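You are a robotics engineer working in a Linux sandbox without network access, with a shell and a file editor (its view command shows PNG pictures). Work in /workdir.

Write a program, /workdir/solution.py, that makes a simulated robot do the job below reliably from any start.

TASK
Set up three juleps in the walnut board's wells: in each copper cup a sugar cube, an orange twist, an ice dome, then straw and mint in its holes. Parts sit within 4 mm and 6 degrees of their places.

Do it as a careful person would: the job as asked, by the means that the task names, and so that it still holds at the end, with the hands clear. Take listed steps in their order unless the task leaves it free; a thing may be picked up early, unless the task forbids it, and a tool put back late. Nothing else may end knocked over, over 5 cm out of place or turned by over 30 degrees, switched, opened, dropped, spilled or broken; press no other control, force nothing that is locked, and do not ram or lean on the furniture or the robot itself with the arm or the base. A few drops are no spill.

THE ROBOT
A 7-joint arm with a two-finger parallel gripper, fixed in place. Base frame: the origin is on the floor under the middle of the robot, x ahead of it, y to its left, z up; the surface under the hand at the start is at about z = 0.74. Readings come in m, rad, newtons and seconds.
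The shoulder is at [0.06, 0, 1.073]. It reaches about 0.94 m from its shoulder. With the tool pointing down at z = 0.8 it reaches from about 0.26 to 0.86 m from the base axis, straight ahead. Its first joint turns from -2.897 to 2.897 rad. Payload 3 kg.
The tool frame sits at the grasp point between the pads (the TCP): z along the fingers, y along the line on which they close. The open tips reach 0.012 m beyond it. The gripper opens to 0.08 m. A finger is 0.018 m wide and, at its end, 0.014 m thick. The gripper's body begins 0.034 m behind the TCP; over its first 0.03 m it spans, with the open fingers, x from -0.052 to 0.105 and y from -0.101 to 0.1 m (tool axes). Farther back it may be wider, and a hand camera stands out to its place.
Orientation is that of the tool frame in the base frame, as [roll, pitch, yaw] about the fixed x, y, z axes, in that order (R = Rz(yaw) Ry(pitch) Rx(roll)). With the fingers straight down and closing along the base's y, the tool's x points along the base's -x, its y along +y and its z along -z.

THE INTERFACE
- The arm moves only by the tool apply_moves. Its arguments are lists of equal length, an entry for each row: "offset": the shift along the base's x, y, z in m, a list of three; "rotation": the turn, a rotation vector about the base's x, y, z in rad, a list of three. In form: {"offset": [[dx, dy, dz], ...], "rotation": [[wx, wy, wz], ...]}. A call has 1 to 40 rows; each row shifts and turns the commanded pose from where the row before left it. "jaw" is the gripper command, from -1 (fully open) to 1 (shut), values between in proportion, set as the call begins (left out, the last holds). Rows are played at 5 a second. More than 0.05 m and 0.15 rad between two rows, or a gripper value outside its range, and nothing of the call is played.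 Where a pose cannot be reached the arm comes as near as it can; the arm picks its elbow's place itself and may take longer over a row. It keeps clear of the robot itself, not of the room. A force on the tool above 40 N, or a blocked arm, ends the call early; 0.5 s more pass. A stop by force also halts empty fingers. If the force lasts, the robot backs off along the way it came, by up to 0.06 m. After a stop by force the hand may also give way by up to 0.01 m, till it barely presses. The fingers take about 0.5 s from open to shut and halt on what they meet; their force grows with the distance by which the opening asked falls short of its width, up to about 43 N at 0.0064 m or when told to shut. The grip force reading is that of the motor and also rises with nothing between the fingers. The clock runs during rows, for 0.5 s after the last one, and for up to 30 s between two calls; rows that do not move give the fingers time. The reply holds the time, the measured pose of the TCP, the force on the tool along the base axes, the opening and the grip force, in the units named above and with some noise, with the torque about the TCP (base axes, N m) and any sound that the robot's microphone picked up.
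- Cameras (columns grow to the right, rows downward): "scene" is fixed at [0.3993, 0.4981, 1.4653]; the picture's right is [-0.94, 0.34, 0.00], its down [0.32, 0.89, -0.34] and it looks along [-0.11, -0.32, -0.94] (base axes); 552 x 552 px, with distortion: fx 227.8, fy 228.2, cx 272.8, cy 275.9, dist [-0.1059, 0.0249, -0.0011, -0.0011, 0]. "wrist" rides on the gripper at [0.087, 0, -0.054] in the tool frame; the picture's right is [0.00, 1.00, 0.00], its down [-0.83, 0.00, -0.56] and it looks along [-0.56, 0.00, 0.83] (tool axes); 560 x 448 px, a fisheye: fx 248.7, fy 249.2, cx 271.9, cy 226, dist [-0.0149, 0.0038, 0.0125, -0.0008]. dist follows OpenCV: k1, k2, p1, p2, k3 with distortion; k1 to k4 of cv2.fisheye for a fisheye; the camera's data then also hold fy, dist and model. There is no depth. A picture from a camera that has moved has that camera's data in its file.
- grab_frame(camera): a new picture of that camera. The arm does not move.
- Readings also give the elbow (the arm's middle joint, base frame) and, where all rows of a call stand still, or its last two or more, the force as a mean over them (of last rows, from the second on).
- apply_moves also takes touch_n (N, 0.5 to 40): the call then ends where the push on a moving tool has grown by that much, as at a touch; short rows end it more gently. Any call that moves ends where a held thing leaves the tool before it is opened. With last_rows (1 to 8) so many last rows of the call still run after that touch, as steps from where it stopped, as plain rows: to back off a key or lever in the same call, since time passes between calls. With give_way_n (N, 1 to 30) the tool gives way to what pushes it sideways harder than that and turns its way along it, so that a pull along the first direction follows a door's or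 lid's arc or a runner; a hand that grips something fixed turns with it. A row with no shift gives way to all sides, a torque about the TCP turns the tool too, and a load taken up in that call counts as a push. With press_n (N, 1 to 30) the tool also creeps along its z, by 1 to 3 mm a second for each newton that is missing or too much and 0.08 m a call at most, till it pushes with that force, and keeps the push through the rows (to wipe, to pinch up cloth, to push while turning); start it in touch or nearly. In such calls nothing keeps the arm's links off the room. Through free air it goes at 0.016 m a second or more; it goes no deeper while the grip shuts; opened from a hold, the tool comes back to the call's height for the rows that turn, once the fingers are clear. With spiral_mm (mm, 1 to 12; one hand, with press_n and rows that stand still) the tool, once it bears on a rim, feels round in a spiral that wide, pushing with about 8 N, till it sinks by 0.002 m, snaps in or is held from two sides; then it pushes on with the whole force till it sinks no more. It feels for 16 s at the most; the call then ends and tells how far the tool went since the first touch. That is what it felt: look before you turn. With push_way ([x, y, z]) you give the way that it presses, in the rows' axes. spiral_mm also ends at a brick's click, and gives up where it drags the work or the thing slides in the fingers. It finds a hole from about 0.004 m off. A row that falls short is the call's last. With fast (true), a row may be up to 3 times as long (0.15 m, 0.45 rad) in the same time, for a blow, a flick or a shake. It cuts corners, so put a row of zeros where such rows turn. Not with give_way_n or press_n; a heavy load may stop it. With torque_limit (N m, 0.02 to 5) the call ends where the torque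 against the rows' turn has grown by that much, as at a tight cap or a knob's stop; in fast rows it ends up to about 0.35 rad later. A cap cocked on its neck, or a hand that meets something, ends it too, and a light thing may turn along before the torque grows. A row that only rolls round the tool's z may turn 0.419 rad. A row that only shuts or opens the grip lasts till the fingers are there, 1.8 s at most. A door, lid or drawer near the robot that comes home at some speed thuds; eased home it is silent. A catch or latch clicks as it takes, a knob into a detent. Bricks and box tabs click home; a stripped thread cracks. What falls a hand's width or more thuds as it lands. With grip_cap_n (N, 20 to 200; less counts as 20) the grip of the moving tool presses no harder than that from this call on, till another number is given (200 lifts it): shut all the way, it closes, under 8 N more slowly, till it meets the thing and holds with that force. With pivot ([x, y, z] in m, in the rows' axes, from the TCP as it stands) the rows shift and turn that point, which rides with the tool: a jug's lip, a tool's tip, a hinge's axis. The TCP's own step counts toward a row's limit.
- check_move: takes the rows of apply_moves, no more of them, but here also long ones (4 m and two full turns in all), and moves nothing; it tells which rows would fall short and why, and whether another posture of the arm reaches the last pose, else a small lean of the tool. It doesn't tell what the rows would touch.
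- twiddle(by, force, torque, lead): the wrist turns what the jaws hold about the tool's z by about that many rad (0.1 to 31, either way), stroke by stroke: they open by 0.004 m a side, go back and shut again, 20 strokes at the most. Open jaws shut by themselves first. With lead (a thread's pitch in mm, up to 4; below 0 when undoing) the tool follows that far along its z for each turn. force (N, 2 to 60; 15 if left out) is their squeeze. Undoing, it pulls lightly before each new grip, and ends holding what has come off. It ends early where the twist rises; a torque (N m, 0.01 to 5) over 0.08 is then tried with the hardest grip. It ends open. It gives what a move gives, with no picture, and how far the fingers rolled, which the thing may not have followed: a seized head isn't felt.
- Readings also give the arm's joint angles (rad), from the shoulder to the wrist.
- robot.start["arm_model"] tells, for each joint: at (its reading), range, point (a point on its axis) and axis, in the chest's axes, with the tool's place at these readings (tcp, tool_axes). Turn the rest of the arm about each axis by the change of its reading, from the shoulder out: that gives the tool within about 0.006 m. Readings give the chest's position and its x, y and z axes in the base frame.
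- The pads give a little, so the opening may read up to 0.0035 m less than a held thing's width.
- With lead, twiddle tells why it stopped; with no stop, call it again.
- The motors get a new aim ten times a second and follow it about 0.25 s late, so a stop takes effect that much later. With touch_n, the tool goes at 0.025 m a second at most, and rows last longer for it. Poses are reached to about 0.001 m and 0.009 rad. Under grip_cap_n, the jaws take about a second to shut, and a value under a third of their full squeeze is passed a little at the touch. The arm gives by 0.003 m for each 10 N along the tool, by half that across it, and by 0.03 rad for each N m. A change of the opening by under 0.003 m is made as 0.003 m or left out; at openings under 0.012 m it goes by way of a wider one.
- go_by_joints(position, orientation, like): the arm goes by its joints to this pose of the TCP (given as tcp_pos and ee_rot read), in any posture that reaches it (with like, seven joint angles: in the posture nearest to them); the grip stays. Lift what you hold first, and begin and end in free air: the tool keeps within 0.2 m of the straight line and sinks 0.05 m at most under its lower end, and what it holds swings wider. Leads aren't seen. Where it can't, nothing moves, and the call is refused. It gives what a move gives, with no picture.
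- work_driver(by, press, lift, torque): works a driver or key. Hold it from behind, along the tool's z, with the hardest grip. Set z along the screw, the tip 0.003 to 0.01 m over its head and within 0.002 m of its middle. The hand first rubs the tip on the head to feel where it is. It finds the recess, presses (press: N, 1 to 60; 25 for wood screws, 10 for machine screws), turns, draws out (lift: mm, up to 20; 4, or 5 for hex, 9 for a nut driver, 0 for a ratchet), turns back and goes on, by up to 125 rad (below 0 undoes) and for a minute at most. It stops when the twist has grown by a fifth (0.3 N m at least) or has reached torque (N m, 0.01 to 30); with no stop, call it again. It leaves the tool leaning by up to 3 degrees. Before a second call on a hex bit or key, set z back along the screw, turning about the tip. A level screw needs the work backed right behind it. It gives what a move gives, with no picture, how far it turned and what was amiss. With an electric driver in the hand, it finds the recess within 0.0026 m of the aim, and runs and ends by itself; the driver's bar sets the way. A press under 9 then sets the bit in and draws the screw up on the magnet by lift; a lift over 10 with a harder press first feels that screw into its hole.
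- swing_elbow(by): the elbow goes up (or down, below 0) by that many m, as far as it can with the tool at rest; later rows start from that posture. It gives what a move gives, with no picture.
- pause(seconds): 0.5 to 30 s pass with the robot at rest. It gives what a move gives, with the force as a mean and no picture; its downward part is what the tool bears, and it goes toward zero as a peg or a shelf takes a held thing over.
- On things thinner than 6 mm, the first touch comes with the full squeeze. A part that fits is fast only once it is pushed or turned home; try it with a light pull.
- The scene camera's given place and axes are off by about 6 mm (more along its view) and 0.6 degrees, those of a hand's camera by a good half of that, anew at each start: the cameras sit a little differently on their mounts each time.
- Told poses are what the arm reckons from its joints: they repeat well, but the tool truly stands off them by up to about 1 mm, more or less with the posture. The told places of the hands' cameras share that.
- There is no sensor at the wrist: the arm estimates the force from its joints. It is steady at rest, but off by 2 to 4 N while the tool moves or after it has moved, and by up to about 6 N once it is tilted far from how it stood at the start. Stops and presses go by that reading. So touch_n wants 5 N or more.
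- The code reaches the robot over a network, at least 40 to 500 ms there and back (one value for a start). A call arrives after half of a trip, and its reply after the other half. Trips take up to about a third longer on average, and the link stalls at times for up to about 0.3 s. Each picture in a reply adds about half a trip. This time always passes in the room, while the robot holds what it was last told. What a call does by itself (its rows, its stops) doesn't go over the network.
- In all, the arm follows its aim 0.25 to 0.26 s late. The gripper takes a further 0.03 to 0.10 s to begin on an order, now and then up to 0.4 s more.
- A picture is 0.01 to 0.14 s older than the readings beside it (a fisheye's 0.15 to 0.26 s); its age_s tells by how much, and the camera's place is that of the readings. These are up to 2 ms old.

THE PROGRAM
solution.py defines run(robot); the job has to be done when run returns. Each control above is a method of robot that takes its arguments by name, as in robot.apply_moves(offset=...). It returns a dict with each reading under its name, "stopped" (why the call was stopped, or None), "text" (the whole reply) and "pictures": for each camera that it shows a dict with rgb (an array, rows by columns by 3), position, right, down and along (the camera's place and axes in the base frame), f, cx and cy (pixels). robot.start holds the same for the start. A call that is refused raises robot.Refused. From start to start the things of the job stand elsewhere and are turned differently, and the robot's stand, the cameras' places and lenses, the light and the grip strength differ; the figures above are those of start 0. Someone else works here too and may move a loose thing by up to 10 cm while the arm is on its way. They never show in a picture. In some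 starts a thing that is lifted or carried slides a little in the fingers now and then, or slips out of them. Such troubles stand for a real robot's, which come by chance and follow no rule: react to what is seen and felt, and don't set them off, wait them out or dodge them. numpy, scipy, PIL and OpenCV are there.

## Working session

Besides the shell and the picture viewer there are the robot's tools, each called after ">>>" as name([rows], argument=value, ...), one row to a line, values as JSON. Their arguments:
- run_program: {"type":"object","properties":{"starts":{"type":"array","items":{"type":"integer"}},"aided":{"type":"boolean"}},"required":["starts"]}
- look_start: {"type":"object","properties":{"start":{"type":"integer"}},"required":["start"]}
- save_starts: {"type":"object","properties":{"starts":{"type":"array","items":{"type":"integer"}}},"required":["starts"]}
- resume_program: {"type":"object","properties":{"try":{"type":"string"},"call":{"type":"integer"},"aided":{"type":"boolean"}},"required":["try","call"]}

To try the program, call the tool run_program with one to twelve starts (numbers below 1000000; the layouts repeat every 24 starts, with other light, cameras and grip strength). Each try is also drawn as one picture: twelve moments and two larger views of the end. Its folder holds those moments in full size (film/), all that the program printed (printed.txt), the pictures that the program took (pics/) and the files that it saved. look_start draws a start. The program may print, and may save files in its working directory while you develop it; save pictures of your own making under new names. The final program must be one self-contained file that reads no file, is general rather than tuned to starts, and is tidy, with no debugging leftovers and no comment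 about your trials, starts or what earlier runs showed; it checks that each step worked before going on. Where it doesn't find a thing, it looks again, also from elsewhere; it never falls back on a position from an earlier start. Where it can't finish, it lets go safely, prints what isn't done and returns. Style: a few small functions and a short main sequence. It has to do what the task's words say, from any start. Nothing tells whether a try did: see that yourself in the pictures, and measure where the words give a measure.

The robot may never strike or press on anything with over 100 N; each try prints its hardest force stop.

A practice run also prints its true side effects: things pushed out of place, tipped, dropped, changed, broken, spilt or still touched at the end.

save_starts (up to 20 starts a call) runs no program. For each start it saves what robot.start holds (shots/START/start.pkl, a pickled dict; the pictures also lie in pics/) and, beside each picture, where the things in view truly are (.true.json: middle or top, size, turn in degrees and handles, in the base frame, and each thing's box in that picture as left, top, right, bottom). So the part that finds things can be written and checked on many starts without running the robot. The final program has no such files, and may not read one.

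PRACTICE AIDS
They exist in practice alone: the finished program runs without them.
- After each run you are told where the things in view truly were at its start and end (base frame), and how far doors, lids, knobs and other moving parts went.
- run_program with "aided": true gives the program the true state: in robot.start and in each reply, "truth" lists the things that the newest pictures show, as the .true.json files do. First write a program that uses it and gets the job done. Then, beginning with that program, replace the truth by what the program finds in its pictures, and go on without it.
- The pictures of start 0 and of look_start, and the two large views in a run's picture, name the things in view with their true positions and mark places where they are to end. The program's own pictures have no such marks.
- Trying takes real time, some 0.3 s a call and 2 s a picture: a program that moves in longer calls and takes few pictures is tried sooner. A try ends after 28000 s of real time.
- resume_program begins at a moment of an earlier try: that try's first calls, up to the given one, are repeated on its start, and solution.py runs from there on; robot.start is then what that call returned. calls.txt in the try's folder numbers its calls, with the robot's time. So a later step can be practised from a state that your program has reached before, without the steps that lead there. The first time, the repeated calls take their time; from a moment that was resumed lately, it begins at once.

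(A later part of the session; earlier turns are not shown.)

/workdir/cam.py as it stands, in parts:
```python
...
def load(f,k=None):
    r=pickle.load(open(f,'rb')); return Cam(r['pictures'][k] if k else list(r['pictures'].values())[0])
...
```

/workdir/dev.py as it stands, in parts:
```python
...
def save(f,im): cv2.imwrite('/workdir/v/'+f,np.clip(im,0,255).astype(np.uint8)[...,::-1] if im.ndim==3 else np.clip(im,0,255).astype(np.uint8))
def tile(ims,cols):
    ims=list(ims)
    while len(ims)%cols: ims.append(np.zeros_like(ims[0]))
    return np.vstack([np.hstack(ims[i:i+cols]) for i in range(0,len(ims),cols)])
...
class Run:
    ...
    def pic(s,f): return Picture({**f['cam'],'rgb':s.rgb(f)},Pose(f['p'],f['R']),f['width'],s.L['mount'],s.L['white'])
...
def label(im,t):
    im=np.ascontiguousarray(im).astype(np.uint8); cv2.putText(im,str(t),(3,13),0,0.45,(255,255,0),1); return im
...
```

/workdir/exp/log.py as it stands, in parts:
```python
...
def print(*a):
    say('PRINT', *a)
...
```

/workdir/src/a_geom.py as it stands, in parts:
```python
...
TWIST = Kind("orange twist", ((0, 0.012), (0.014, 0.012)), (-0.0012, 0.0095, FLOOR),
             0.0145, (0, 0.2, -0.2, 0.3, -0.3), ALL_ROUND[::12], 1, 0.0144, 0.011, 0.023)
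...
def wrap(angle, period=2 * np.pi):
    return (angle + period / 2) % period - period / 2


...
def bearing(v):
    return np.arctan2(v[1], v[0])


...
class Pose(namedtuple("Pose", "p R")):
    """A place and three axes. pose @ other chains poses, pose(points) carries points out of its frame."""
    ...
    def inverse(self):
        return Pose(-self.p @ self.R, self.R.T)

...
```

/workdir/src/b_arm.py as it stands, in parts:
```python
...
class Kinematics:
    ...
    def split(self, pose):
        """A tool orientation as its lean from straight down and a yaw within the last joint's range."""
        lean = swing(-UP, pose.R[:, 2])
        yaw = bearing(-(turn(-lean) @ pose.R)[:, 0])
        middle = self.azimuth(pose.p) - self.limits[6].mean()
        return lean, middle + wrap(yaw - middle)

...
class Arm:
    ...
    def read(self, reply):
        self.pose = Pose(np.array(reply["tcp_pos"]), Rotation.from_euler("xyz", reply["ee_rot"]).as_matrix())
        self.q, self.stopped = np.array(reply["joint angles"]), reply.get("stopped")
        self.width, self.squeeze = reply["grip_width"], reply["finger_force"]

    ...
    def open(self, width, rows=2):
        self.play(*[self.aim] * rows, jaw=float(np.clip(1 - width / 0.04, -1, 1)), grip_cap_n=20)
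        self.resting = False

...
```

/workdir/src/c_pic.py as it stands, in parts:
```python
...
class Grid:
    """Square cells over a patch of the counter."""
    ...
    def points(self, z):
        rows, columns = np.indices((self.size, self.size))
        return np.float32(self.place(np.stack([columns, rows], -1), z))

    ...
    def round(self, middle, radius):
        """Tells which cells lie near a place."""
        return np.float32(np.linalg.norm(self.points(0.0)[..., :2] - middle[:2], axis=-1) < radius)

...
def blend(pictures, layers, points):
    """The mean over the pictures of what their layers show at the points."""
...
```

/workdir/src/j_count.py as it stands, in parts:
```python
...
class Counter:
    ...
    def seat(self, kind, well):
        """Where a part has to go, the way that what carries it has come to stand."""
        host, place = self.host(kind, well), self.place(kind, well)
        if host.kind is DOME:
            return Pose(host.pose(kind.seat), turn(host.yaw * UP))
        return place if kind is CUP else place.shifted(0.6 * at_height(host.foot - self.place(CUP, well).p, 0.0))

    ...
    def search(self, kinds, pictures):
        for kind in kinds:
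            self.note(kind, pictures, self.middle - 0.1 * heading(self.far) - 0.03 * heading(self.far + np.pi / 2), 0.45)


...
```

```bash
cd /workdir && cat src/f_stick.py src/g_room.py
```

```text
# ------------------------------------------------------------------ finding straws and stalks

def leaf(picture):
    return ramp(np.minimum(-1.5 * picture.red - 0.6 * picture.blue, -0.9 * picture.blue + 0.05), 0.08, 0.32)


def soot(picture):
    return ramp(picture.light, -0.5, -1.15) * ramp(picture.red, 0.3, 0.15)


def thin(layer):
    """What is left of a layer without its broad patches."""
    return cv2.morphologyEx(layer, cv2.MORPH_TOPHAT, cv2.getStructuringElement(cv2.MORPH_ELLIPSE, (19, 19)))


def agreed_points(pictures, layers, middle, reach):
    """Points in the room on which the marked pixels of several pictures agree."""
    rng, cloud, levels = np.random.default_rng(0), [], COUNTER + np.arange(0.001, 0.14, 0.002)
    wide = [cv2.dilate(layer, np.ones((2, 2))) for layer in layers]
    for picture, layer in zip(pictures, layers):
        smooth = cv2.GaussianBlur(layer, (0, 0), 1.5)
        crest = (smooth >= cv2.dilate(smooth, np.ones((1, 3)))) | (smooth >= cv2.dilate(smooth, np.ones((3, 1))))
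        pixels = np.argwhere(crest & (layer > 0.5) & (picture.free > 0))[:, ::-1]
        if len(pixels):
            ground = picture.on_level(pixels, COUNTER + 0.03)
            pixels = pixels[np.maximum(np.abs(ground - middle)[:, :2].max(1) - reach,
                                       np.linalg.norm(ground - picture.place, axis=1) - 0.5) < 0.03]
        if len(pixels):
            pixels = rng.permutation(pixels)[:700]
            rays = picture.rays(pixels)[:, None]
            points = picture.place + rays * (levels[:, None] - picture.place[2]) / rays[..., 2:]
            others = [k for k, other in enumerate(pictures) if other is not picture]
            support = blend([pictures[k] for k in others], [wide[k] for k in others], points)
            cloud.append(points[np.arange(len(points)), support.argmax(1)][support.max(1) > 0.45])
    return np.vstack(cloud + [np.zeros((0, 3))])


def straight_runs(cloud, most=8):
    """Stretches of a stick's length that a cloud covers well, as their middle and direction."""
    rng, runs, cloud = np.random.default_rng(0), [], thinned(cloud, 0.002)
    while len(cloud) > 10 and len(runs) < most:
        best = (0, None)
        for a in cloud[rng.integers(len(cloud), size=150)]:
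            near = cloud[np.linalg.norm(cloud - a, axis=1) < 0.1] - a
            ways = unit(rng.permutation(near[np.linalg.norm(near, axis=1) > 0.03])[:30])
            along = ways @ near.T
            close = (near ** 2).sum(1) - along ** 2 < 0.0025 ** 2
            for k in np.argsort(-close.sum(1))[:6]:
                covered = len(np.unique(np.round(along[k, close[k]] / 0.004)))
                if covered > best[0]:
                    best = (covered, near[close[k]] + a)
        if best[0] < 9:
            break
        middle = best[1].mean(0)
        way = np.linalg.svd(best[1] - middle, full_matrices=False)[2][0]
        runs.append((middle, way))
        along = (cloud - middle) @ way
        cloud = cloud[(np.linalg.norm(cloud - middle - np.outer(along, way), axis=1) > 0.007) | (abs(along) > 0.1)]
    return runs


def fit_line(pictures, layers, start, end, radius):
    """Fits a stretch of a stick to the stripes that it makes in the pictures; tells the share that was met."""
    share = 0.0
    for reach in (0.005, 0.003):
        way, steps = unit(end - start), np.linspace(0, 1, 24)[:, None]
        points, span, marks = start + steps * (end - start), np.arange(-40, 41) * (reach + 2 * radius) / 40, []
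        stripe = np.where(np.abs(span) < radius, 1.0, -1.0)[np.abs(span) < 2 * radius]
        for picture, layer in zip(pictures, layers):
            across = unit(np.cross(way, points - picture.place))
            pixels, weight = picture.view_of(points[:, None] + span[:, None] * across[:, None])
            slant = np.linalg.norm(np.cross(way, unit(points - picture.place)), axis=1)
            match = ndimage.correlate1d(picture.at(layer, pixels), 2 * stripe / len(stripe), mode="nearest")
            match[:, np.abs(span) > reach] = -1.0
            crest = np.maximum(match - 0.7 * match.max(1, keepdims=True), 0.0) + 1e-9
            spot = points + across * (crest @ span / crest.sum(1))[:, None]
            normal = unit(np.cross(way, spot - picture.place))
            marks.append(np.c_[steps, normal, (normal * spot).sum(1), weight.min(1) * slant ** 2, match.max(1)])
        marks = np.vstack(marks)
        step, normal, level = marks[:, :1], marks[:, 1:4], marks[:, 4]
        weight, clear = marks[:, 5] / (marks[:, 5].max() + 1e-9), ramp(marks[:, 6], 0.15, 0.45)
        rows = np.c_[(1 - step) * normal, step * normal]
        ends = prior = np.r_[start, end]
        for _ in range(8):
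            gap = (rows @ ends - level) / 0.0006
            trust = weight * clear / (1 + gap ** 2)
            ends = prior + np.linalg.solve((rows.T * trust) @ rows + 0.01 * np.eye(6), (rows.T * trust) @ (level - rows @ prior))
        start, end = ends[:3], ends[3:]
        share = (weight * clear * (np.abs(gap) < 2)).sum() / (weight.sum() + 1e-9)
    return start, end, share


def line_end(pictures, layers, guess, way, reach):
    """Where a stripe that runs along way stops, near the guess, and how sharply."""
    span = np.arange(-reach, reach, 0.0004)
    profile = blend(pictures, layers, guess + np.outer(span, way))
    drop = -ndimage.gaussian_filter1d(profile, 5.0, order=1, mode="nearest")
    return guess + span[drop.argmax()] * way, drop.max() * 12.5


def fit_mint(pictures, middle, way):
    """The stalk whose stem runs through middle."""
    layers, span = [leaf(p) for p in pictures], np.arange(-0.11, 0.11, 0.002)
    line = middle + np.outer(span, way)
    green = [ramp(-1.5 * p.red - 0.6 * p.blue, 0.12, 0.3) for p in pictures]
    bulk = ndimage.gaussian_filter1d(blend(pictures, green, line[:, None] + ring_round(way, 0.007)).mean(1), 2.5)
    core, options = blend(pictures, layers, line), []
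    for side in (1, -1):
        behind = side * (span[:, None] - span)
        stem = (behind > 0.015) & (behind < CROWN)
        score = np.minimum(bulk, 0.6) + 0.2 * bulk + (stem * (core - bulk)).sum(1) / 47
        options.append((score.max(), side, score.argmax()))
    _, side, at = max(options)
    low, high, share = fit_line(pictures, layers, line[at] - 0.1 * side * way, line[at] - 0.022 * side * way, STEM_RADIUS)
    way = unit(high - low)
    foot, sharp = line_end(pictures, layers, low - 0.011 * way, -way, 0.008)
    if sharp < 0.3:
        foot = low + (0.1 - CROWN) * way
    return Part(MINT, foot, bearing(way), way, quality=share * (bulk[at] > 0.3))


def find_mint(pictures, middle, reach):
    cloud = agreed_points(pictures, [thin(leaf(p)) for p in pictures], middle, reach + 0.06)
    return sure([fit_mint(pictures, *run) for run in straight_runs(cloud)], 0.42)


def fit_straw(pictures, middle, way):
    """The straw that runs through middle, measured from its upper end."""
    layers, way = [soot(p) for p in pictures], way * np.sign(way[2] + 1e-9)
    low, high, _ = fit_line(pictures, layers, middle - 0.025 * way, middle + 0.025 * way, STRAW_RADIUS)
    way = unit(high - low)
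    line = (low + high) / 2 + np.outer(np.arange(-0.02, 0.11, 0.002), way)
    stripe = blend(pictures, layers, line) - blend(pictures, layers, line[:, None] + ring_round(way, 0.009)).mean(1)
    top = line[np.argmax(np.cumsum(stripe - 0.25))]
    low, high, share = fit_line(pictures, layers, top - 0.08 * way, top - 0.008 * way, STRAW_RADIUS)
    way = unit(high - low)
    top, _ = line_end(pictures, layers, high + 0.008 * way, way, 0.012)
    foot = top - STICK * way
    if way[2] > 0.95 and abs(foot[2] - COUNTER - 0.012) < 0.014:
        return Part(STRAW, foot + (COUNTER + 0.006 - foot[2]) * way, way=way, quality=share)
    return Part(STRAW, foot, way=way, quality=0.0)


def find_straws(pictures, middle, reach):
    cloud = agreed_points(pictures, [thin(soot(p)) for p in pictures], middle, reach)
    return sure([fit_straw(pictures, *run) for run in straight_runs(cloud)], 0.6)


def stain(kind, picture):
    return leaf(picture) if kind is MINT else soot(picture)


def fit_planted(kind, pictures, seat):
    """The straw or stalk that stands in a dome's hole."""
    layers = [stain(kind, picture) for picture in pictures]
    rises = np.linspace(0.006, 0.034 if kind is MINT else 0.062, 8)[:, None]
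    trials = np.stack(np.meshgrid(*[np.linspace(-1, 1, count) for count in (7, 7, 1, 13, 13, 1)]), -1).reshape(-1, 1, 6)
    lines = seat + HOLE_DEPTH * UP + trials[..., :3] * [0.0045, 0.0045, 0] + rises * (UP + trials[..., 3:] * [0.16, 0.16, 0])
    line = lines[blend(pictures, [cv2.GaussianBlur(layer, (0, 0), 2) for layer in layers], lines).mean(1).argmax()]
    low, high, share = fit_line(pictures, layers, line[0], line[-1], kind.outline[0][1])
    way = unit(high - low)
    return Part(kind, low + way * (seat[2] - low[2]) / way[2], way=way, quality=share)


def fit_held(picture, kind, pose):
    """The straw or stalk that hangs from the fingers about at this pose, measured by its free end."""
    layers, radius = [stain(kind, picture)], kind.outline[0][1]
    length = pose.inverse()(picture.tool.p)[2]
    low, high, share = fit_line([picture], layers, pose(0.008 * UP), pose((length - 0.03) * UP), radius)
    way = unit(high - low)
    end, sharp = line_end([picture], layers, low - 0.008 * way, -way, 0.025)
    lens = picture.place + radius * unit(np.cross(way, np.cross(end - picture.place, way)))
    top, ray = high + 0.03 * way - lens, unit(end - picture.place)
    foot = lens + ray * (ray @ top + np.sqrt(max((ray @ top) ** 2 - top @ top + length ** 2, 0.0)))
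    return hung(kind, pose, foot, lens + top, share * (sharp > 0.3))


def still_shows(picture, part):
    """Tells whether a picture from just over a part shows it where it is thought to be."""
    kind = part.kind
    if kind in (STRAW, MINT):
        line = part.pose(np.outer(np.linspace(0.06, 0.115, 12), UP))
        return blend([picture], [cv2.dilate(stain(kind, picture), np.ones((7, 7)))], line).mean() > 0.5
    if part.way[2] < 0.9:
        return True
    seen, least = {CUP: lambda: (fit_cup([picture], part.pose(CUP_HEIGHT * UP)), 0.55),
                   DOME: lambda: (fit_dome([picture], part.pose(HOLE_HEIGHT * UP), part.yaw), 0.6),
                   CUBE: lambda: (fit_cube([picture], part.pose(CUBE_SIDE * UP)), 0.6),
                   TWIST: lambda: (fit_twist([picture], part.pose(TWIST_TOP * UP)), 0.35)}[kind]()
    return seen.quality > least and apart(seen.foot, part.foot) < 0.004


FINDERS = {BOARD.name: find_boards, CUP.name: find_cups, CUBE.name: find_cubes, TWIST.name: find_twists,
           DOME.name: find_domes, STRAW.name: find_straws, MINT.name: find_mint}


def find(kind, pictures, middle, reach, **where):
    """The things of a kind that the pictures show within reach of a place, the best seen first."""
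    return [part for part in FINDERS[kind.name](pictures, middle, reach, **where) if apart(part.middle, middle) < reach]


# ------------------------------------------------------------------ what stands on the counter

class Pair:
    """The heights that two pictures, taken side by side from one level, show by stereo."""
    CELL, LEVEL, RANGE = 0.0013, COUNTER - 0.012, 128

    def __init__(self, a, b):
        self.lens, base = a.place, apart(a.place, b.place)
        along = heading(bearing(b.place - a.place))
        self.axes = self.CELL * np.array([np.cross(UP, along), along])
        self.corner = at_height(a.place, self.LEVEL) - np.array([277, 231 + self.RANGE]) @ self.axes
        rows, columns = np.indices((554, 540 + self.RANGE), np.int16)
        plane = np.dstack([rows, columns]) @ np.float32(self.axes) + np.float32(self.corner)
        spots = [picture.pixels(plane) for picture in (a, b)]
        lift = np.uint8(np.clip(110 * np.sqrt(np.arange(256) / 50), 0, 255))
        left, right = (lift[picture.at(picture.rgb, at)] for picture, at in zip((a, b), spots))
        matcher = cv2.StereoSGBM_create(0, self.RANGE, 5, P1=300, P2=2400, disp12MaxDiff=1, uniquenessRatio=10,
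                                        speckleWindowSize=60, speckleRange=2, mode=cv2.STEREO_SGBM_MODE_SGBM_3WAY)
        shift = np.float32(matcher.compute(left, right)) / 16
        free = [cv2.erode(p.at(p.free, at), np.ones((7, 7))) > 0 for p, at in zip((a, b), spots)]
        known = (shift > 0) & free[0] & free[1][rows, np.clip(columns - np.int16(shift), 0, columns)]
        points = plane + (np.float32(self.lens) - plane) * (shift / (float(base / self.CELL) + shift))[..., None]
        self.rise = np.float16(np.where(known, points[..., 2] - COUNTER, np.nan))
        raised = points[..., 2] > COUNTER + 0.012
        self.points = thinned(np.vstack([points[::2, ::2][(known & raised)[::2, ::2]],
                                         points[::12, ::12][(known & ~raised)[::12, ::12]]]), 0.003)

    def gap(self, points):
        """How far below the points the surface is seen, along the lines of sight; nan where unknown."""
        spot = self.lens + (points - self.lens) * ((self.LEVEL - self.lens[2]) / (points[:, 2:] - self.lens[2]))
        cells = np.round(self.axes @ (spot - self.corner).T / self.CELL ** 2)
        return points[:, 2] - COUNTER - ndimage.map_coordinates(np.float32(self.rise), cells, order=0, cval=np.nan)


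def surfaces(pictures):
    """Points on the counter and on what stands there, where the stereo pairs of a row of pictures agree."""
    pairs = [Pair(a, b) for a, b in zip(pictures, pictures[1:])
             if 0.03 < apart(a.place, b.place) < 0.12 and abs(a.place[2] - b.place[2]) < 0.004]
    kept = []
    for points in np.array_split(thinned(np.vstack([pair.points for pair in pairs]), 0.003), 8):
        gaps = np.array([pair.gap(points) for pair in pairs])
        agree, through = (np.abs(gaps) < 0.005).sum(0), (gaps > 0.012).sum(0)
        kept.append(points[(agree >= 3) & (agree > 0.8 * through)])
    return np.vstack(kept)


def plain_marble(pictures, middle):
    """A map of where the counter shows bright and without colour."""
    return blend(pictures, (ramp(p.light, -0.75, -0.45) * ramp(np.hypot(p.red, p.blue), 0.2, 0.12) for p in pictures),
                 Grid(middle, Relief.REACH, 0.004).points(COUNTER))


def hand_skin(width):
    """Points on the fingers, the gripper's body, the camera and the wrist, in the tool frame."""
    boxes = [([-0.021, -0.102, -0.044], [0.021, 0.102, -0.034], 0.005),
             ([-0.032, -0.104, -0.1], [0.032, 0.104, -0.042], 0.006),
             ([-0.052, -0.021, -0.085], [0.11, 0.021, -0.041], 0.006)]
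    for side in (-1, 1):
        for back, front, thick in ((0.002, FINGERTIP, 0.015), (-0.01, 0.002, 0.02), (-0.034, -0.01, 0.026)):
            boxes.append(([-PAD[0], side * width / 2, back], [PAD[0], side * (width / 2 + thick), front], 0.004))
    wrist = [radius * circle(40) - back * UP for back, radius in zip(np.arange(0.1, 0.3, 0.01), [0.047] * 5 + [0.062] * 15)]
    return np.vstack([box_skin(*box) for box in boxes] + wrist)


def tray_rim(parts, margin, height):
    """Points on the rim of the low tray in which these parts lie."""
    if len(parts) < 2:
        return np.zeros((0, 3))
    middle, size, angle = cv2.minAreaRect(np.float32([part.foot[:2] for part in parts]))
    half = np.r_[np.divide(size, 2) + margin, 0.0]
    points = box_skin(-half, half, 0.0015)
    points = points[(np.abs(points) > half - 0.005)[:, :2].any(1)]
    return Pose(at_height(middle, COUNTER + height), turn(np.radians(angle) * UP))(points)


class Relief:
    """The height of everything on the counter, to keep the hand and its load clear of it."""
    REACH = 0.8
    MARGINS = (0.0, 0.003, 0.006, 0.010, 0.016)
    FINES = (12.0, 3.0, 1.2, 0.5, 0.2)

    def __init__(self, points, plain, parts, middle, far):
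        self.grid = Grid(middle, self.REACH, 0.002)
        self.counter = cv2.morphologyEx(self.drawn(points), cv2.MORPH_CLOSE, self.disc(0.02)) > 0
        self.counter &= cv2.resize(plain, self.counter.shape) > 0.5
        own = cv2.dilate(self.drawn(np.vstack([part.pose(skin(part.kind)) for part in parts])), self.disc(0.011))
        small, domes = ([part for part in parts if part.kind in kinds] for kinds in ((CUBE, TWIST), (DOME,)))
        self.dish_rim = self.drawn(tray_rim(small, 0.028, 0.009))
        self.rims = np.maximum(self.dish_rim, self.drawn(tray_rim(domes, 0.039, 0.012)))
        dish = cv2.dilate(self.drawn(np.reshape([part.pose(0.025 * UP) for part in small], (-1, 3))), self.disc(0.05))
        self.taken = (dish > 0) | (own > COUNTER + 0.06)
        points = points[points[:, 2] > np.maximum(np.maximum(own + 0.015, dish), COUNTER + 0.018)[self.cells(points)]]
        area = self.patch_area(points)
        cards = points[((points - middle) @ far > 0.15) & (points[:, 2] > COUNTER + 0.045) & (area > 0.002)][::3]
        self.fixed = cv2.dilate(self.drawn(points[area > 0.00012]), np.ones((2, 2)))
        self.fixed = np.clip(cv2.medianBlur(self.fixed, 5), self.fixed - 0.005, self.fixed)
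        for rise in np.arange(0, 0.22, 0.005):  # the tops of the leaning cards lie too near the camera for stereo
            higher = cards + rise * (UP + np.tan(np.radians(30)) * far)
            self.fixed = np.maximum(self.fixed, cv2.dilate(self.drawn(higher[higher[:, 2] < 1.01]), np.ones((2, 2))))
        block = [part.pose(0.036 * UP) for part in parts if part.kind in (STRAW, MINT) and part.way[2] > 0.99]
        self.fixed = np.maximum(self.fixed, cv2.dilate(self.drawn(np.reshape(block, (-1, 3))), self.disc(0.012)))
        self.stand(parts)

    def patch_area(self, points):
        """The area of the connected patch that each point belongs to. Tiny patches are noise."""
        patches = cv2.morphologyEx(np.uint8(self.drawn(points) > 0), cv2.MORPH_CLOSE, np.ones((3, 3)))
        labels = cv2.connectedComponents(patches)[1]
        return np.bincount(labels.ravel())[labels[self.cells(points)]] * self.grid.cell ** 2

    def disc(self, radius):
        size = 2 * int(np.ceil(radius / self.grid.cell)) + 1
        return cv2.getStructuringElement(cv2.MORPH_ELLIPSE, (size, size))

    def cells(self, points):
        cells = np.clip(np.round(self.grid.cells(points)).astype(int), 0, self.grid.size - 1)
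        return cells[..., 1], cells[..., 0]

    def drawn(self, points):
        image = np.zeros((self.grid.size, self.grid.size), np.float32)
        np.maximum.at(image, self.cells(points), points[:, 2].astype(np.float32))
        return image

    def stand(self, parts):
        """Takes these parts as standing among the fixed things."""
        heights = np.maximum(self.fixed, self.drawn(np.vstack([part.pose(skin(part.kind)) for part in parts])))
        self.ceilings = [cv2.dilate(heights, self.disc(margin)) + margin for margin in self.MARGINS]
        return self

    def fine(self, points):
        """A cost that grows as the points come near to anything, or to what stands above them."""
        if points[:, 2].min() < COUNTER + 0.001:
            return np.inf
        cells = self.cells(points)
        depths = [(ceiling[cells] - points[:, 2]).max() for ceiling in self.ceilings]
        return (sum(fine * (0.3 + 0.7 * ramp(depth, 0, 0.015)) for fine, depth in zip(self.FINES, depths) if depth > 0)
                + 2 * ramp((self.rims[cells] - points[:, 2]).max(), 0.002, 0.006))

    def open_spots(self):
        """Places on the bare counter, those with the most room round them first."""
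        def room(blocked):
            return cv2.distanceTransform(np.uint8(~blocked), cv2.DIST_L2, 5) * self.grid.cell

        level = np.minimum(room(~self.counter), room(self.taken | (self.ceilings[0] > 0)))
        return self.grid.peaks(np.minimum(level, 0.09) + 0.2 * np.minimum(room(self.ceilings[0] > COUNTER + 0.04), 0.2)
                               + 0.01 * level, 0.06, 0.02, COUNTER, most=60)

    def headroom(self, points):
        """How far the points have to be raised to pass over everything."""
        return (np.maximum(self.ceilings[-1][self.cells(points)], COUNTER + 0.03) - points[:, 2]).max()
```

```bash
cd /workdir && cat exp/log.py sm.sh lg.sh lr.sh ed.py dev.py mk.sh; ls; ls exp; ls runs 2>/dev/null | tail -30
```

```text
# ---------------------------------------------------------------- development log
import pickle, sys, traceback, time
np.set_printoptions(linewidth=200, suppress=True, precision=1)
LOG = dict(frames=[], events=[], calls=[], tag=[], truth={})
_out = open('log.txt', 'w')
def say(*a):
    _print('%4d %6.1f' % (len(LOG['calls']), LOG['calls'][-1]['time_s'] if LOG['calls'] else 0), *a, file=_out, flush=True)
_print = print
def print(*a):
    say('PRINT', *a)
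NAMES = {'copper cup': 'cup', 'sugar cube': 'cube', 'orange twist': 'twist', 'ice dome': 'dome', 'straw': 'straw', 'mint stalk': 'mint', 'walnut board': 'board'}
def true_of(part, at=None):
    at = part.middle if at is None else at
    T = [t for t in LOG.get('T', []) if NAMES[part.kind.name] in t['name'] and 'block' not in t['name']]
    return min(T, key=lambda t: np.linalg.norm(t['centre'] - at), default=None)
def versus(part):
    t = true_of(part)
    if t is None: return 'no truth'
    return 'true-est %s yaw %.0f tilt %d' % ((t['centre'] - part.middle) * 1e3, np.degrees(wrap(np.radians(t['yaw']) - part.yaw, 2 * np.pi / part.kind.turns)), t['tilt'])
class Spy:
    def __init__(s, robot): s.r = robot; s.start = robot.start; s.Refused = robot.Refused
    def __getattr__(s, name):
        f = getattr(s.r, name)
        def call(**k):
            r = f(**k)
            LOG['calls'].append({**{q: r.get(q) for q in ('time_s', 'tcp_pos', 'ee_rot', 'contact_force', 'grip_width', 'finger_force', 'stopped', 'joint angles', 'sound')}, 'name': name, 'tag': '/'.join(LOG['tag'])})
            if r.get('time_s') is None: LOG['calls'][-1]['time_s'] = LOG['calls'][-2]['time_s']
            if name == 'grab_frame': LOG['T'] = r.get('truth', [])
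            if r.get('stopped'): say('STOP', '/'.join(LOG['tag']), r['stopped'][:150], r.get('contact_force'), r.get('tcp_pos'))
            if name not in ('grab_frame', 'apply_moves'): say('CALL', name, r['text'][:100].replace('\n', ' '))
            elif 'short' in r['text']: say('SHORT', '/'.join(LOG['tag']), r['text'][:160].replace('\n', ' '))
            if r.get('sound'): say('SOUND', r['sound'])
            return r
        return call
def traced(name, after=None, owner=None):
    f = getattr(owner, name) if owner else globals()[name]
    def g(*a, **k):
        LOG['tag'].append(name)
        try: r = f(*a, **k)
        finally: LOG['tag'].pop()
        if after: after(r, *a, **k)
        return r
    setattr(owner, name, g) if owner else globals().__setitem__(name, g)
def _frame(r, hand):
    rec = dict(call=len(LOG['calls']), p=hand.pose.p, R=hand.pose.R, width=hand.width, tag='/'.join(LOG['tag']), truth=LOG['T'], step=LOG.get('step'),
               load=hand.load and hand.load.kind.name, held=hand.load and tuple(hand.held), cam={k: v for k, v in r[0].items() if k != 'rgb'})
    LOG['frames'].append(rec); LOG['mount'], LOG['white'] = hand.mount, hand.white
    if hand.load:
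        q = Part(hand.load.kind, [0, 0, 0]); q.pose = hand.pose @ hand.held; t = true_of(q)
        if t: say('   held', rec['tag'], 'off', (t['centre'] - q.middle) @ hand.pose.R * 1e3, 'tilt %d/%.0f' % (t['tilt'], np.degrees(np.arccos(min(q.way[2], 1)))), 'yaw %.0f' % np.degrees(wrap(np.radians(t['yaw']) - q.yaw, 2 * np.pi / q.kind.turns)), 'w %.1f f %.1f' % (hand.width * 1e3, hand.squeeze), 'level', turn_vector(q.pose.R @ turn(-q.yaw * UP))[:2] * 1e3 if q.way[2] > 0.99 else '')
def _inspect(r, counter, kind, well):
    seat = counter.place(kind, well); q = Part(kind, seat.p, bearing(seat.R[:, 0]))
    say('   inspect', kind.name, well, 'TRUE vs seat:', versus(q), '| seen', r and ('foot %s mid %s yaw %.1f tilt %.1f q %.2f' % ((r.foot - seat.p) @ seat.R * 1e3, (r.middle - q.middle) @ seat.R * 1e3, np.degrees(wrap(r.yaw - q.yaw, 2 * np.pi / kind.turns)), np.degrees(np.arccos(r.way[2])), r.quality)))
    LOG['events'].append(('inspect', len(LOG['frames']), kind.name, well, tuple(seat), true_of(q)))
def _survey(c, hand):
    say('survey mount', hand.mount * 1e3, [(NAMES[k.name], sum(p.kind is k for p in c.loose)) for k in KINDS[1:]], 'board %.0f' % np.degrees(wrap(c.board.yaw - c.far + np.pi / 2)))
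    LOG['counter'] = c
traced('frame', _frame, Hand)
traced('survey', _survey)
traced('inspect', _inspect)
traced('look_closely', lambda r, c, part, *a: say('   close', versus(part)))
traced('plan', lambda r, c, part, *a, **k: len(a) > 2 or say('   plan', part.middle * 1e3, '%.1f' % r[0], '' if r[1] is None else 'tilt %.2f' % np.arccos(-r[1].R[2, 2])), Counter)
traced('look_about', lambda r, c, kinds, spot: say('   about', [p.middle * 1e3 for p in c.loose if p.kind in kinds]), Counter)
traced('still_shows', lambda r, *a: r or say('   NOT THERE'))
traced('fit_held_cup', lambda r, pic, pose: say('   fit_cup q %.2f' % r.quality, 'moved', (r.foot - pose.p) @ pic.tool.R * 1e3, versus(r)))
def _level(r, h, axes): say('   level', (h.pose.R[:, 2] - axes[:, 2]) * 1e3, (told_axes(LOG['frames'][-1]['cam']).T @ tool_from_camera(h.sights)[0])[:, 2] * 1e3 - axes[:, 2] * 1e3)
traced('level', _level, Hand)
traced('settle', lambda r, h, goal, *a: say('   settle', (goal.p - (h.pose @ h.held).p)[:2] * 1e3), Hand)
traced('pinch_lightly', lambda r, h, *a: say('   pinch', r, h.width, h.squeeze), Hand)
traced('grip', None, Hand)
traced('fit_held', lambda r, pic, kind, pose: say('   fit_held q %.2f' % r.quality, 'moved', (r.foot - pose.p) @ pic.tool.R * 1e3, versus(r)))
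traced('choose', lambda r, c, o, part: say('   choose', part.middle * 1e3, '%.1f' % r[0], r[1] and r[1].inverse()(CROWN * UP) * 1e3), Counter)
traced('lay_out', lambda r, *a: say('   laid out'))
for _n in ('take', 'fetch', 'set_cup', 'set_dome', 'drop_in', 'thread_in', 'stand_up', 'recover', 'measure_load', 'put_back', 'reseat', 'set_down'): traced(_n)
_fit = fit
def fit(counter, kind, well):
    LOG['step'] = (kind.name, well); say('FIT', kind.name, well); return _fit(counter, kind, well)
_run = run
def run(robot):
    t = time.time()
    try: _run(Spy(robot))
    except Exception: say(traceback.format_exc()); _print('CRASH')
    say('END real %.0f' % (time.time() - t))
    c = LOG.pop('counter', None)
    if c: LOG.update(middle=c.middle, far=c.far, fixed=c.hand.relief.fixed, counter_map=c.hand.relief.counter, seats={(k.name, w): tuple(c.seat(k, w)) for k in KINDS[1:] for w in range(3) if c.host(k, w)})
    LOG['sights'] = c and c.hand.sights
    LOG['start'] = {k: v for k, v in robot.start.items() if k != 'pictures'}
    pickle.dump(LOG, open('log.pkl', 'wb'))
traced('fit_cup_and_well', lambda r, pic, pose, seat: say('   gap q %.2f' % r[0].quality, 'cup', ((r[0].foot - pose.p) @ pic.tool.R * 1e3)[:2], 'well', ((r[1].p - seat.p) @ pic.tool.R * 1e3)[:2]))
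traced('feel_in', lambda r, *a: r or say('   CAUGHT'))
#!/bin/bash
# usage: sm.sh run  -> per start: troubles and last inspection per part
for d in runs/$1_start*; do n=$(basename $d); echo "== $n $(grep END $d/log.txt | awk '{print $1,"calls",$5,"s"}')"
python3 - $d/log.txt <<'P'
import sys,re,collections
step=None; out=collections.OrderedDict()
for l in open(sys.argv[1]):
    w=l.split()
    if len(w)<3: continue
    if w[2]=='FIT': step=w[-2][:5]+w[-1]; out.setdefault(step,[])
    elif w[2]=='PRINT':
        t=' '.join(w[3:]); t=re.sub(r'\b(a|an|the|copper|sugar|orange|ice|stalk) ','',t)[:26]; out.setdefault(step,[]).append('%s:%s'%(w[0],t))
    elif w[2]=='inspect':
        m=re.search(r'true-est \[(.*?)\] yaw (\S+) tilt (\d+)',l)
        if m:
            v=[float(x) for x in m.group(1).split()]; e=sum(x*x for x in v)**.5; y=0 if step[:3] in('cup','str','sta') or 'straw' in l else abs(float(m.group(2)))
            out[step].append('(%.1f %d %s%s)'%(e,y,m.group(3),' X' if e>4 or y>6 or int(m.group(3))>6 else ''))
        else: out[step].append('(?)')
    elif 'Traceback' in l: out.setdefault(step,[]).append('CRASH')
    elif w[2]=='laid': out[step].append('laid')
    elif w[2]=='CAUGHT': out[step].append('c')
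for k,v in out.items():
    if len(v)!=1 or 'X' in v[0] or v[0][0]!='(':
        r=[]
        for x in v:
            key=x.split(':')[-1]
            if r and r[-1][1]==key: r[-1][2]+=1
            else: r.append([x,key,1])
        print('  ',k,' '.join(x+('*%d'%n if n>1 else '') for x,_,n in r)[:330])
P
done
#!/bin/bash
# usage: lg.sh run_dir [from-pattern] [to-pattern]
sed -e 's/stopped in row \([0-9]*\): the force on the tool changed.*as the tool got/touch r\1/; s/; the commanded pose is now the measured one//; s/TRUE vs seat: true-est/T/; s/true-est/t-e/; s/  */ /g; s/\[ /[/g' runs/$1/log.txt | awk '{$2="";print}' | awk '{k=$0; sub(/^[0-9]+ +/,"",k); if(k!=p)print; p=k}' | cut -c1-170
#!/bin/bash
# usage: lr.sh run from to  (call numbers)
./lg.sh $1 | awk -v a=$2 -v b=$3 '$1>=a && $1<=b' | grep -v -E "CALL swing|settle|  level " | sed -e 's/ level \[.*//; s/thread_in/thr/; s/measure_load/ml/'
def sub(f,a,b,n=1):
    f='/workdir/src/'+f if '/' not in f else f
    s=open(f).read(); assert a in s,(f,a); open(f,'w').write(s.replace(a,b,n))
def cut(f,a,b,new=''):
    f='/workdir/src/'+f if '/' not in f else f
    s=open(f).read(); i=s.index(a); j=s.index(b,i+1) if b else len(s); open(f,'w').write(s[:i]+new+s[j:])
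import glob,pickle,time,sys
exec(''.join(open(f).read() for f in sorted(glob.glob('/workdir/src/*.py'))))
COUNTER=0.74
def loadset(s,mount=None):
    d=pickle.load(open(f'/workdir/data/s{s}.pkl','rb'))
    if mount is None:
        try: mount=pickle.load(open('/workdir/data/mounts.pkl','rb'))[s]
        except Exception: mount=np.zeros(6)
    white=white_of([v['pic'] for v in d['views']])
    P=[Picture(v['pic'],Pose(v['p'],v['R']),v['width'],mount,white) for v in d['views']]
    return P,d
def truth(d,name): return [t for t in d['truth'] if name in t['name']]
def save(f,im): cv2.imwrite('/workdir/v/'+f,np.clip(im,0,255).astype(np.uint8)[...,::-1] if im.ndim==3 else np.clip(im,0,255).astype(np.uint8))
def tile(ims,cols):
    ims=list(ims)
    while len(ims)%cols: ims.append(np.zeros_like(ims[0]))
    return np.vstack([np.hstack(ims[i:i+cols]) for i in range(0,len(ims),cols)])
np.set_printoptions(linewidth=170,suppress=True,precision=2)
class Run:
    def __init__(s,name):
        s.dir=glob.glob(f'/workdir/runs/{name}*')[0] if '_' not in name else '/workdir/runs/'+name
        s.L=pickle.load(open(s.dir+'/log.pkl','rb')); s.F=s.L['frames']
        names=sorted(glob.glob(s.dir+'/pics/*_wrist.png'),key=lambda n:int(n.split('/')[-1].split('_')[0]))[1:]
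        for f,n in zip(s.F,names): f['file']=n
    def rgb(s,f): return cv2.imread(f['file'])[...,::-1]
    def pic(s,f): return Picture({**f['cam'],'rgb':s.rgb(f)},Pose(f['p'],f['R']),f['width'],s.L['mount'],s.L['white'])
    def sel(s,tag=None,kind=None,well=None): return [f for f in s.F if (tag is None or f['tag']==tag) and (kind is None or f['step'] and kind in f['step'][0]) and (well is None or f['step'] and f['step'][1]==well)]
def label(im,t):
    im=np.ascontiguousarray(im).astype(np.uint8); cv2.putText(im,str(t),(3,13),0,0.45,(255,255,0),1); return im
NM={'cup':CUP,'cube':CUBE,'twist':TWIST,'dome':DOME,'straw':STRAW,'mint':MINT,'board':BOARD}
def true_part(t):
    k=next((k for n,k in NM.items() if n in t['name'] and 'block' not in t['name']),None)
    if k is None: return None
    return Part(k,np.array(t['centre'])-UP*(k.outline[-1][0]/2 if k.outline else 0.011),np.radians(t['yaw']))
def relief_of(r):
    rel=Relief.__new__(Relief); rel.grid=Grid(r.L['middle'],0.8,0.002); rel.fixed=r.L['fixed']; return rel
import os
def scene(s):
    f=f'/workdir/data/scene{s}.pkl'
    if os.path.exists(f): d=pickle.load(open(f,'rb'))
    else:
        r=Run(sorted(os.path.basename(os.path.dirname(x)) for x in glob.glob(f'/workdir/runs/*_start{s}/log.pkl'))[-1])
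        P=[r.pic(f) for f in r.F if not f['step']][-31:]; o,n=r.L['middle'],r.L['far']; mid=o-0.1*heading(n)-0.03*heading(n+np.pi/2)
        parts=[(k.name,f.pose.p,f.pose.R) for k in KINDS for f in find(k,P,mid,0.45)[:3]]
        d=dict(o=o,n=n,parts=parts,points=surfaces(P),plain=plain_marble(P,o),start=r.L['start']); pickle.dump(d,open(f,'wb'))
    parts=[]
    for name,p,R in d['parts']:
        q=Part([k for k in KINDS if k.name==name][0],p); q.pose=Pose(p,R); parts.append(q)
    return d,parts
ALL=[72,73,74,3,100,101,102,103,104,105,106,107,108,109,110,111,16,17,18,19,20,21,22,23]
def sweep_of(s):
    d,parts=scene(s); r=Run(os.path.basename(d['run'])); r.L['mount']=d['mount']
    return [r.pic(f) for f in r.F if f['tag']=='survey'][-31:]
def ortho(P,mid,far,reach,cell,z=COUNTER+0.01):
    n=int(reach/cell); v,u=np.mgrid[-n:n,-n:n]*cell
    pts=np.float32(at_height(mid,z)+u[...,None]*heading(far-np.pi/2)-v[...,None]*heading(far))
    tot=w=0
    for p in P:
        px,wt=p.view_of(pts); wt=(wt/20)**6
        tot=tot+p.at(np.float32(p.rgb),px)*wt[...,None]; w=w+wt
    return tot/(w[...,None]+1e-20)
#!/bin/bash
# usage: mk.sh extra.py  -> solution.py = src/* + extra
cat src/*.py "$@" > solution.py
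base.py
calls.py
cam.py
data
dev.py
ed.py
exp
lg.sh
lr.sh
mk.sh
o0
o1
old
pics
runs
shots
sm.sh
solution.py
src
src_v1
start0
survey_prog.py
t1.py
t10.py
t11.py
t12.py
t13.py
t14.py
t15.py
t16.py
t2.py
t20.py
t21.py
t22.py
t23.py
t24.py
t25.py
t26.py
t27.py
t28.py
t29.py
t3.py
t30.py
t31.py
t32.py
t33.py
t34.py
t35.py
t36.py
t37.py
t38.py
t39.py
t4.py
t40.py
t41.py
t5.py
t50.py
t51.py
t52.py
t53.py
t54.py
t55.py
t56.py
t57.py
t58.py
t59.py
t6.py
t60.py
t61.py
t62.py
t63.py
t64.py
t65.py
t66.py
t67.py
t68.py
t69.py
t7.py
t70.py
t71.py
t72.py
t73.py
t74.py
t8.py
t9.py
tools_show.py
toy
v
vv.py
vw.py
common.py
d1.py
d2.py
e1.py
e2.py
e3.py
e4.py
e5.py
e6.py
e7.py
h.py
l1.py
l2.py
l3.py
log.py
m1.py
m2.py
m3.py
m4.py
m5.py
s1.py
s2.py
s3.py
s4.py
s5.py
spiral.py
sv.py
x.py
043_start102
043_start103
043_start104
043_start105
043_start106
043_start107
043_start108
043_start109
043_start110
043_start111
044_start107
045_start1
045_start108
045_start2
045_start5
046_start16
046_start17
046_start18
046_start19
046_start20
046_start21
046_start22
046_start23
046_start3
047_start121
047_start128
047_start132
047_start137
047_start142
047_start143
```

```bash
cd /workdir && ls toy; cat > t80.py <<'E'
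import glob,pickle,numpy as np,re
np.set_printoptions(precision=1,suppress=True)
for d in sorted(glob.glob('runs/04[1-7]_start*')):
    try: L=open(d+'/log.txt').read().splitlines()
    except: continue
    out=[]
    for l in L:
        m=re.search(r'inspect (sugar cube|orange twist) (\d) TRUE vs seat: true-est \[(.*?)\] yaw (\S+) tilt (\d+)',l)
        if m:
            v=np.array([float(x) for x in m.group(3).split()])
            out.append('%s%s %.1f/%d/%s%s'%(m.group(1)[0],m.group(2),np.linalg.norm(v),abs(float(m.group(4))),m.group(5),'*' if np.linalg.norm(v)>4 or abs(float(m.group(4)))>6 or int(m.group(5))>6 else ''))
    print(d[5:].replace('start',''),'  '.join(out))
E
python3 t80.py; python3 - <<'E'
import json,glob
f=sorted(glob.glob('/workdir/shots/*/pics/*.true.json'))[0]
for t in json.load(open(f)) if isinstance(json.load(open(f)),list) else json.load(open(f)).values():
    s=str(t)
    if 'twist' in s or 'cube' in s: print(s[:600])
E
```

```text
drop.py
drop2.py
drop3.py
drop4.py
scan.pkl
scan.py
042_1 
042_11 
042_17 
042_2 
042_24 
042_3 
042_5 
042_8 
043_100 s2 1.0/1/0  s1 1.0/1/0  o2 1.4/4/0  o1 1.9/0/0
043_101 
043_102 s2 1.2/0/0  s1 3.9/1/0  s0 3.0/10/180*  o2 1.2/2/0  o1 1.1/1/0  o0 2.6/1/0
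043_103 s2 13.8/23/0*  s1 1.8/29/180*  s0 0.7/0/0  o2 10.7/12/90*  o1 1.5/3/0  o0 1.7/1/0
043_104 s2 1.7/0/0  s1 2.4/0/0  o2 2.3/1/0  o1 3.3/0/0
043_105 s2 1.6/0/0  s1 4.3/0/0*  s0 1.6/0/0  o2 2.4/0/0  o1 2.3/3/0  o0 1.8/1/0
043_106 s2 1.6/0/0  s1 4.3/8/0*  s0 7.1/35/90*  o2 2.9/8/0*  o1 1.5/0/0  o0 4.8/1/74*
043_107 s2 1.5/0/0  s1 4.2/3/0*  o2 7.8/3/32*  o1 8.5/8/0*
043_108 s2 16.7/22/0*  s1 1.7/0/0  s0 1.9/1/0  o2 14.2/0/0*  o1 2.5/4/0  o0 1.8/6/60*
043_109 s2 0.8/0/0  s1 0.8/0/0  s0 11.3/1/180*  o2 2.3/1/0  o1 2.2/3/0  o0 13.4/1/28*
043_110 s2 1.3/0/0  s1 0.9/0/0  s0 1.8/0/0  o2 1.2/0/0  o1 1.2/0/0  o0 1.0/0/0
043_111 s2 1.1/0/0  s1 6.7/34/90*  s0 13.9/0/0*  o2 3.4/0/0  o1 3.1/9/0*  o0 8.6/117/90*
045_1 
045_108 
045_2 
045_5 
046_16 
046_17 
046_18 
046_19 
046_20 
046_21 
046_22 
046_23 
046_3 
047_121 s2 1.4/0/0  s1 14.3/15/90*  o2 1.6/0/0  o1 15.8/106/90*
047_128 s2 1.3/0/0  s1 0.9/0/0  s0 1.0/0/0  o2 1.9/7/0*  o1 2.0/3/0  o0 2.9/0/0
047_132 s2 17.4/42/90*  s1 0.9/1/0  s0 0.9/10/0*  o2 15.1/0/0*  o1 5.3/4/60*  o0 1.3/1/0
047_137 s2 1.2/0/0  s1 1.8/0/0  s0 1.7/0/0  o2 2.2/0/0  o1 1.3/0/0  o0 0.8/0/0
047_142 s2 10.0/27/90*  s1 0.8/0/0  o2 1.3/14/0*  o1 1.6/1/0
047_143 s2 0.5/0/0  s1 1.3/0/0  s0 1.9/0/0  o2 1.9/0/0  o1 0.8/2/0  o0 1.7/0/0
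[{'name': 'walnut serving board', 'centre': [0.359, 0.505, 0.751], 'size': [0.27, 0.095, 0.022], 'yaw': -45.0, 'tilt': 0, 'foot_top_z': [0.74, 0.762], 'box': [240, 322, 337, 393]}, {'name': 'copper julep cup', 'centre': [0.257, 0.393, 0.787], 'size': [0.06, 0.06, 0.095], 'yaw': 1.0, 'tilt': 0, 'foot_top_z': [0.74, 0.835], 'box': [298, 294, 320, 319]}, {'name': 'white sugar cube', 'centre': [0.515, 0.318, 0.751], 'size': [0.015, 0.015, 0.015], 'yaw': -47.0, 'tilt': 0, 'foot_top_z': [0.744, 0.759], 'box': [218, 313, 224, 319]}, {'name': 'orange twist', 'centre': [0.546, 0.284, 0.751], 'size': [0
```

```bash
cd /workdir && cat t50.py; cat t31.py; head -c 1500 exp/d2.py; ls v | tail -50 | tr '\n' ' '
```

```text
from dev import *
ims=[]
for s in (107,111,100,105):
    r=Run(f'043_start{s}')
    F=r.sel(kind='twist',well=2)
    print(s,[f['tag'] for f in F])
    for f in F:
        if f['tag'] in('fetch/look_closely','fetch','inspect','drop_in'):
            p=r.pic(f); T=[t for t in f['truth'] if 'twist' in t['name']]
            if not T: continue
            t=min(T,key=lambda t:np.linalg.norm(np.array(t['centre'])-f['p']))
            u=p.pixels(np.array(t['centre'])); d=np.linalg.norm(p.place-t['centre']); k=120/(0.022*249/d)/1
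            M=np.array([[k,0,100-k*u[0]],[0,k,100-k*u[1]]])*[[0.8,0.8,1],[0.8,0.8,1]]; M[:,2]=100-M[0,0]*u
            im=cv2.warpAffine(r.rgb(f),M,(200,200),flags=cv2.INTER_CUBIC)
            ims.append(label(im,f"{s} {f['tag'][-8:]}"))
    while len(ims)%10: ims.append(np.zeros((200,200,3),np.uint8))
save('tw.png',tile(ims,10))
from dev import *
ims=[]; D=[]
for s in (72,73,74,78,79,81):
    r=Run(f'039_start{s}')
    for e in r.L['events']:
        if e[2]==TWIST.name:
            P=[r.pic(f) for f in r.F[e[1]-3:e[1]]]; seat=Pose(*e[4]); t=e[5]
            g=Grid([0,0],0.03,0.0002); pts=seat(g.points(0.009)-[0,0.0095,0])
            rgb=blend(P,[np.float32(p.rgb)/r.L['white'].astype(np.float32) for p in P],pts)[::-1]
            ims.append(label(np.clip(255*(rgb*2.2)**0.7,0,255),'%d %s y%.0f t%d'%(s,np.round(seat.inverse()(t['centre'])[:2]*1e3),np.degrees(wrap(np.radians(t['yaw'])-bearing(seat.R[:,0]))),t['tilt'])))
            D.append((s,[f for f in r.F[e[1]-3:e[1]]],tuple(seat),t))
pickle.dump(D,open('/tmp/tw.pkl','wb'))
save('a.png',tile(ims,5))

np.set_printoptions(linewidth=200,suppress=True,precision=1)
def run(robot):
    a=Hand(robot); T=robot.start['truth']; rng=np.random.default_rng(int(1e4*robot.start['tcp_pos'][0])); out=open('log.txt','w')
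    of=lambda n:[t for t in T if n in t['name']]
    ok=lambda c:a.joints.solve(Pose(at_height(c['centre'],0.97),facing(a.joints.azimuth(np.array(c['centre']))))) is not None
    cups=[c for c in of('julep cup') if ok(c)]
    def up(p,R): return Pose(at_height(p,0.97),R)
    for kind,name,off in ((CUBE,'cube',-0.009),(TWIST,'twist',0.0095)):
        for t,cup in zip(of(name),cups):
            c=np.array(t['centre']); yaw=np.radians(t['yaw'])+np.pi/2; az=a.joints.azimuth(c); yaw=az+wrap(yaw-az-0.5,np.pi)+0.5
            G=Pose(at_height(c,COUNTER+FLOOR+kind.grip),facing(yaw))
            a.open(kind.opening); a.move(up(a.aim.p,a.aim.R),up(*G),G.shifted(0.02*UP))
            if not a.feel(G): print('touch',file=out); a.move(up(*a.aim)); continue
            a.open(kind.pinch); a.move(a.aim); w=a.width
            cc=np.array(cup['centre']); y2=a.joints.azimuth(cc)+0.3
            spot=cc+off*heading(y2); d=np.pi/4+np.pi/2*rng.integers(4); tilt=0.08*(kind is CUBE)
            R=turn(tilt*heading(y2+d))@facing(y2); mid=kind.grip-0.0075
            E=Pose(at_height(spot,COUNTER+CUP_HEIGHT+FINGERTIP+0.002+0.025*tilt-mid)-mid*R[:,2],R)
            a.move(up(*a.aim),up(*E),E.shifted(0.02*UP)); a.feel(E); a.rest(); at=a.pose(mid*UP); tv=turn_vector(a.pose.R@facing(y2).T)@turn(y2*a.png b.png card.pkl g0.png g1.png g2.png g3.png hard.png lay_a.png lay_b.png low.png mm.png r72.png r74.png r78.png r79.png tw.png 
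```

```bash
cd /workdir && python3 - <<'E'
import json,glob
f=sorted(glob.glob('/workdir/shots/*/pics/*.true.json'))[0]
J=json.load(open(f))
J=J if isinstance(J,list) else [v for v in J.values() if isinstance(v,list)][0]
for t in J:
    if 'twist' in t['name'] or 'straw' in t['name'] or 'block' in t['name']: print(t)
E
cat > t81.py <<'E'
from dev import *
ims=[]
for n in ('047_start121','047_start128','047_start132','047_start137','047_start142','047_start143','043_start106','043_start107','043_start108'):
    r=Run(n)
    for e in r.L['events']:
        if e[2]==TWIST.name and e[5]:
            p=r.pic(r.F[e[1]-1]); seat=Pose(*e[4]); t=e[5]
            g=Grid([0,0],0.026,0.00026); pts=seat(g.points(0.009)-[0,0.0095,0])
            rgb=blend([p],[np.float32(p.rgb)/r.L['white'].astype(np.float32)],pts)[::-1]
            ims.append(label(np.clip(255*(rgb*2.2)**0.7,0,255),'%s %s y%.0f t%d'%(n[-3:],np.round(seat.inverse()(t['centre'])[:2]*1e3),np.degrees(wrap(np.radians(t['yaw'])-bearing(seat.R[:,0]))),t['tilt'])))
save('a.png',tile(ims,8))
E
python3 t81.py
```

```text
{'name': 'orange twist', 'centre': [0.546, 0.284, 0.751], 'size': [0.024, 0.016, 0.014], 'yaw': -53.0, 'tilt': 0, 'foot_top_z': [0.744, 0.758], 'box': [205, 306, 212, 313]}
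{'name': 'black paper straw', 'centre': [0.626, 0.495, 0.808], 'size': [0.007, 0.007, 0.125], 'yaw': -40.0, 'tilt': 0, 'foot_top_z': [0.746, 0.871], 'box': [185, 383, 200, 392]}
{'name': 'orange twist', 'centre': [0.581, 0.316, 0.751], 'size': [0.024, 0.016, 0.014], 'yaw': -47.0, 'tilt': 0, 'foot_top_z': [0.744, 0.758], 'box': [197, 319, 204, 326]}
{'name': 'black paper straw', 'centre': [0.664, 0.463, 0.808], 'size': [0.007, 0.007, 0.125], 'yaw': -40.0, 'tilt': 0, 'foot_top_z': [0.746, 0.871], 'box': [167, 377, 185, 383]}
{'name': 'orange twist', 'centre': [0.615, 0.348, 0.751], 'size': [0.024, 0.016, 0.014], 'yaw': -41.0, 'tilt': 0, 'foot_top_z': [0.744, 0.758], 'box': [189, 332, 197, 339]}
```

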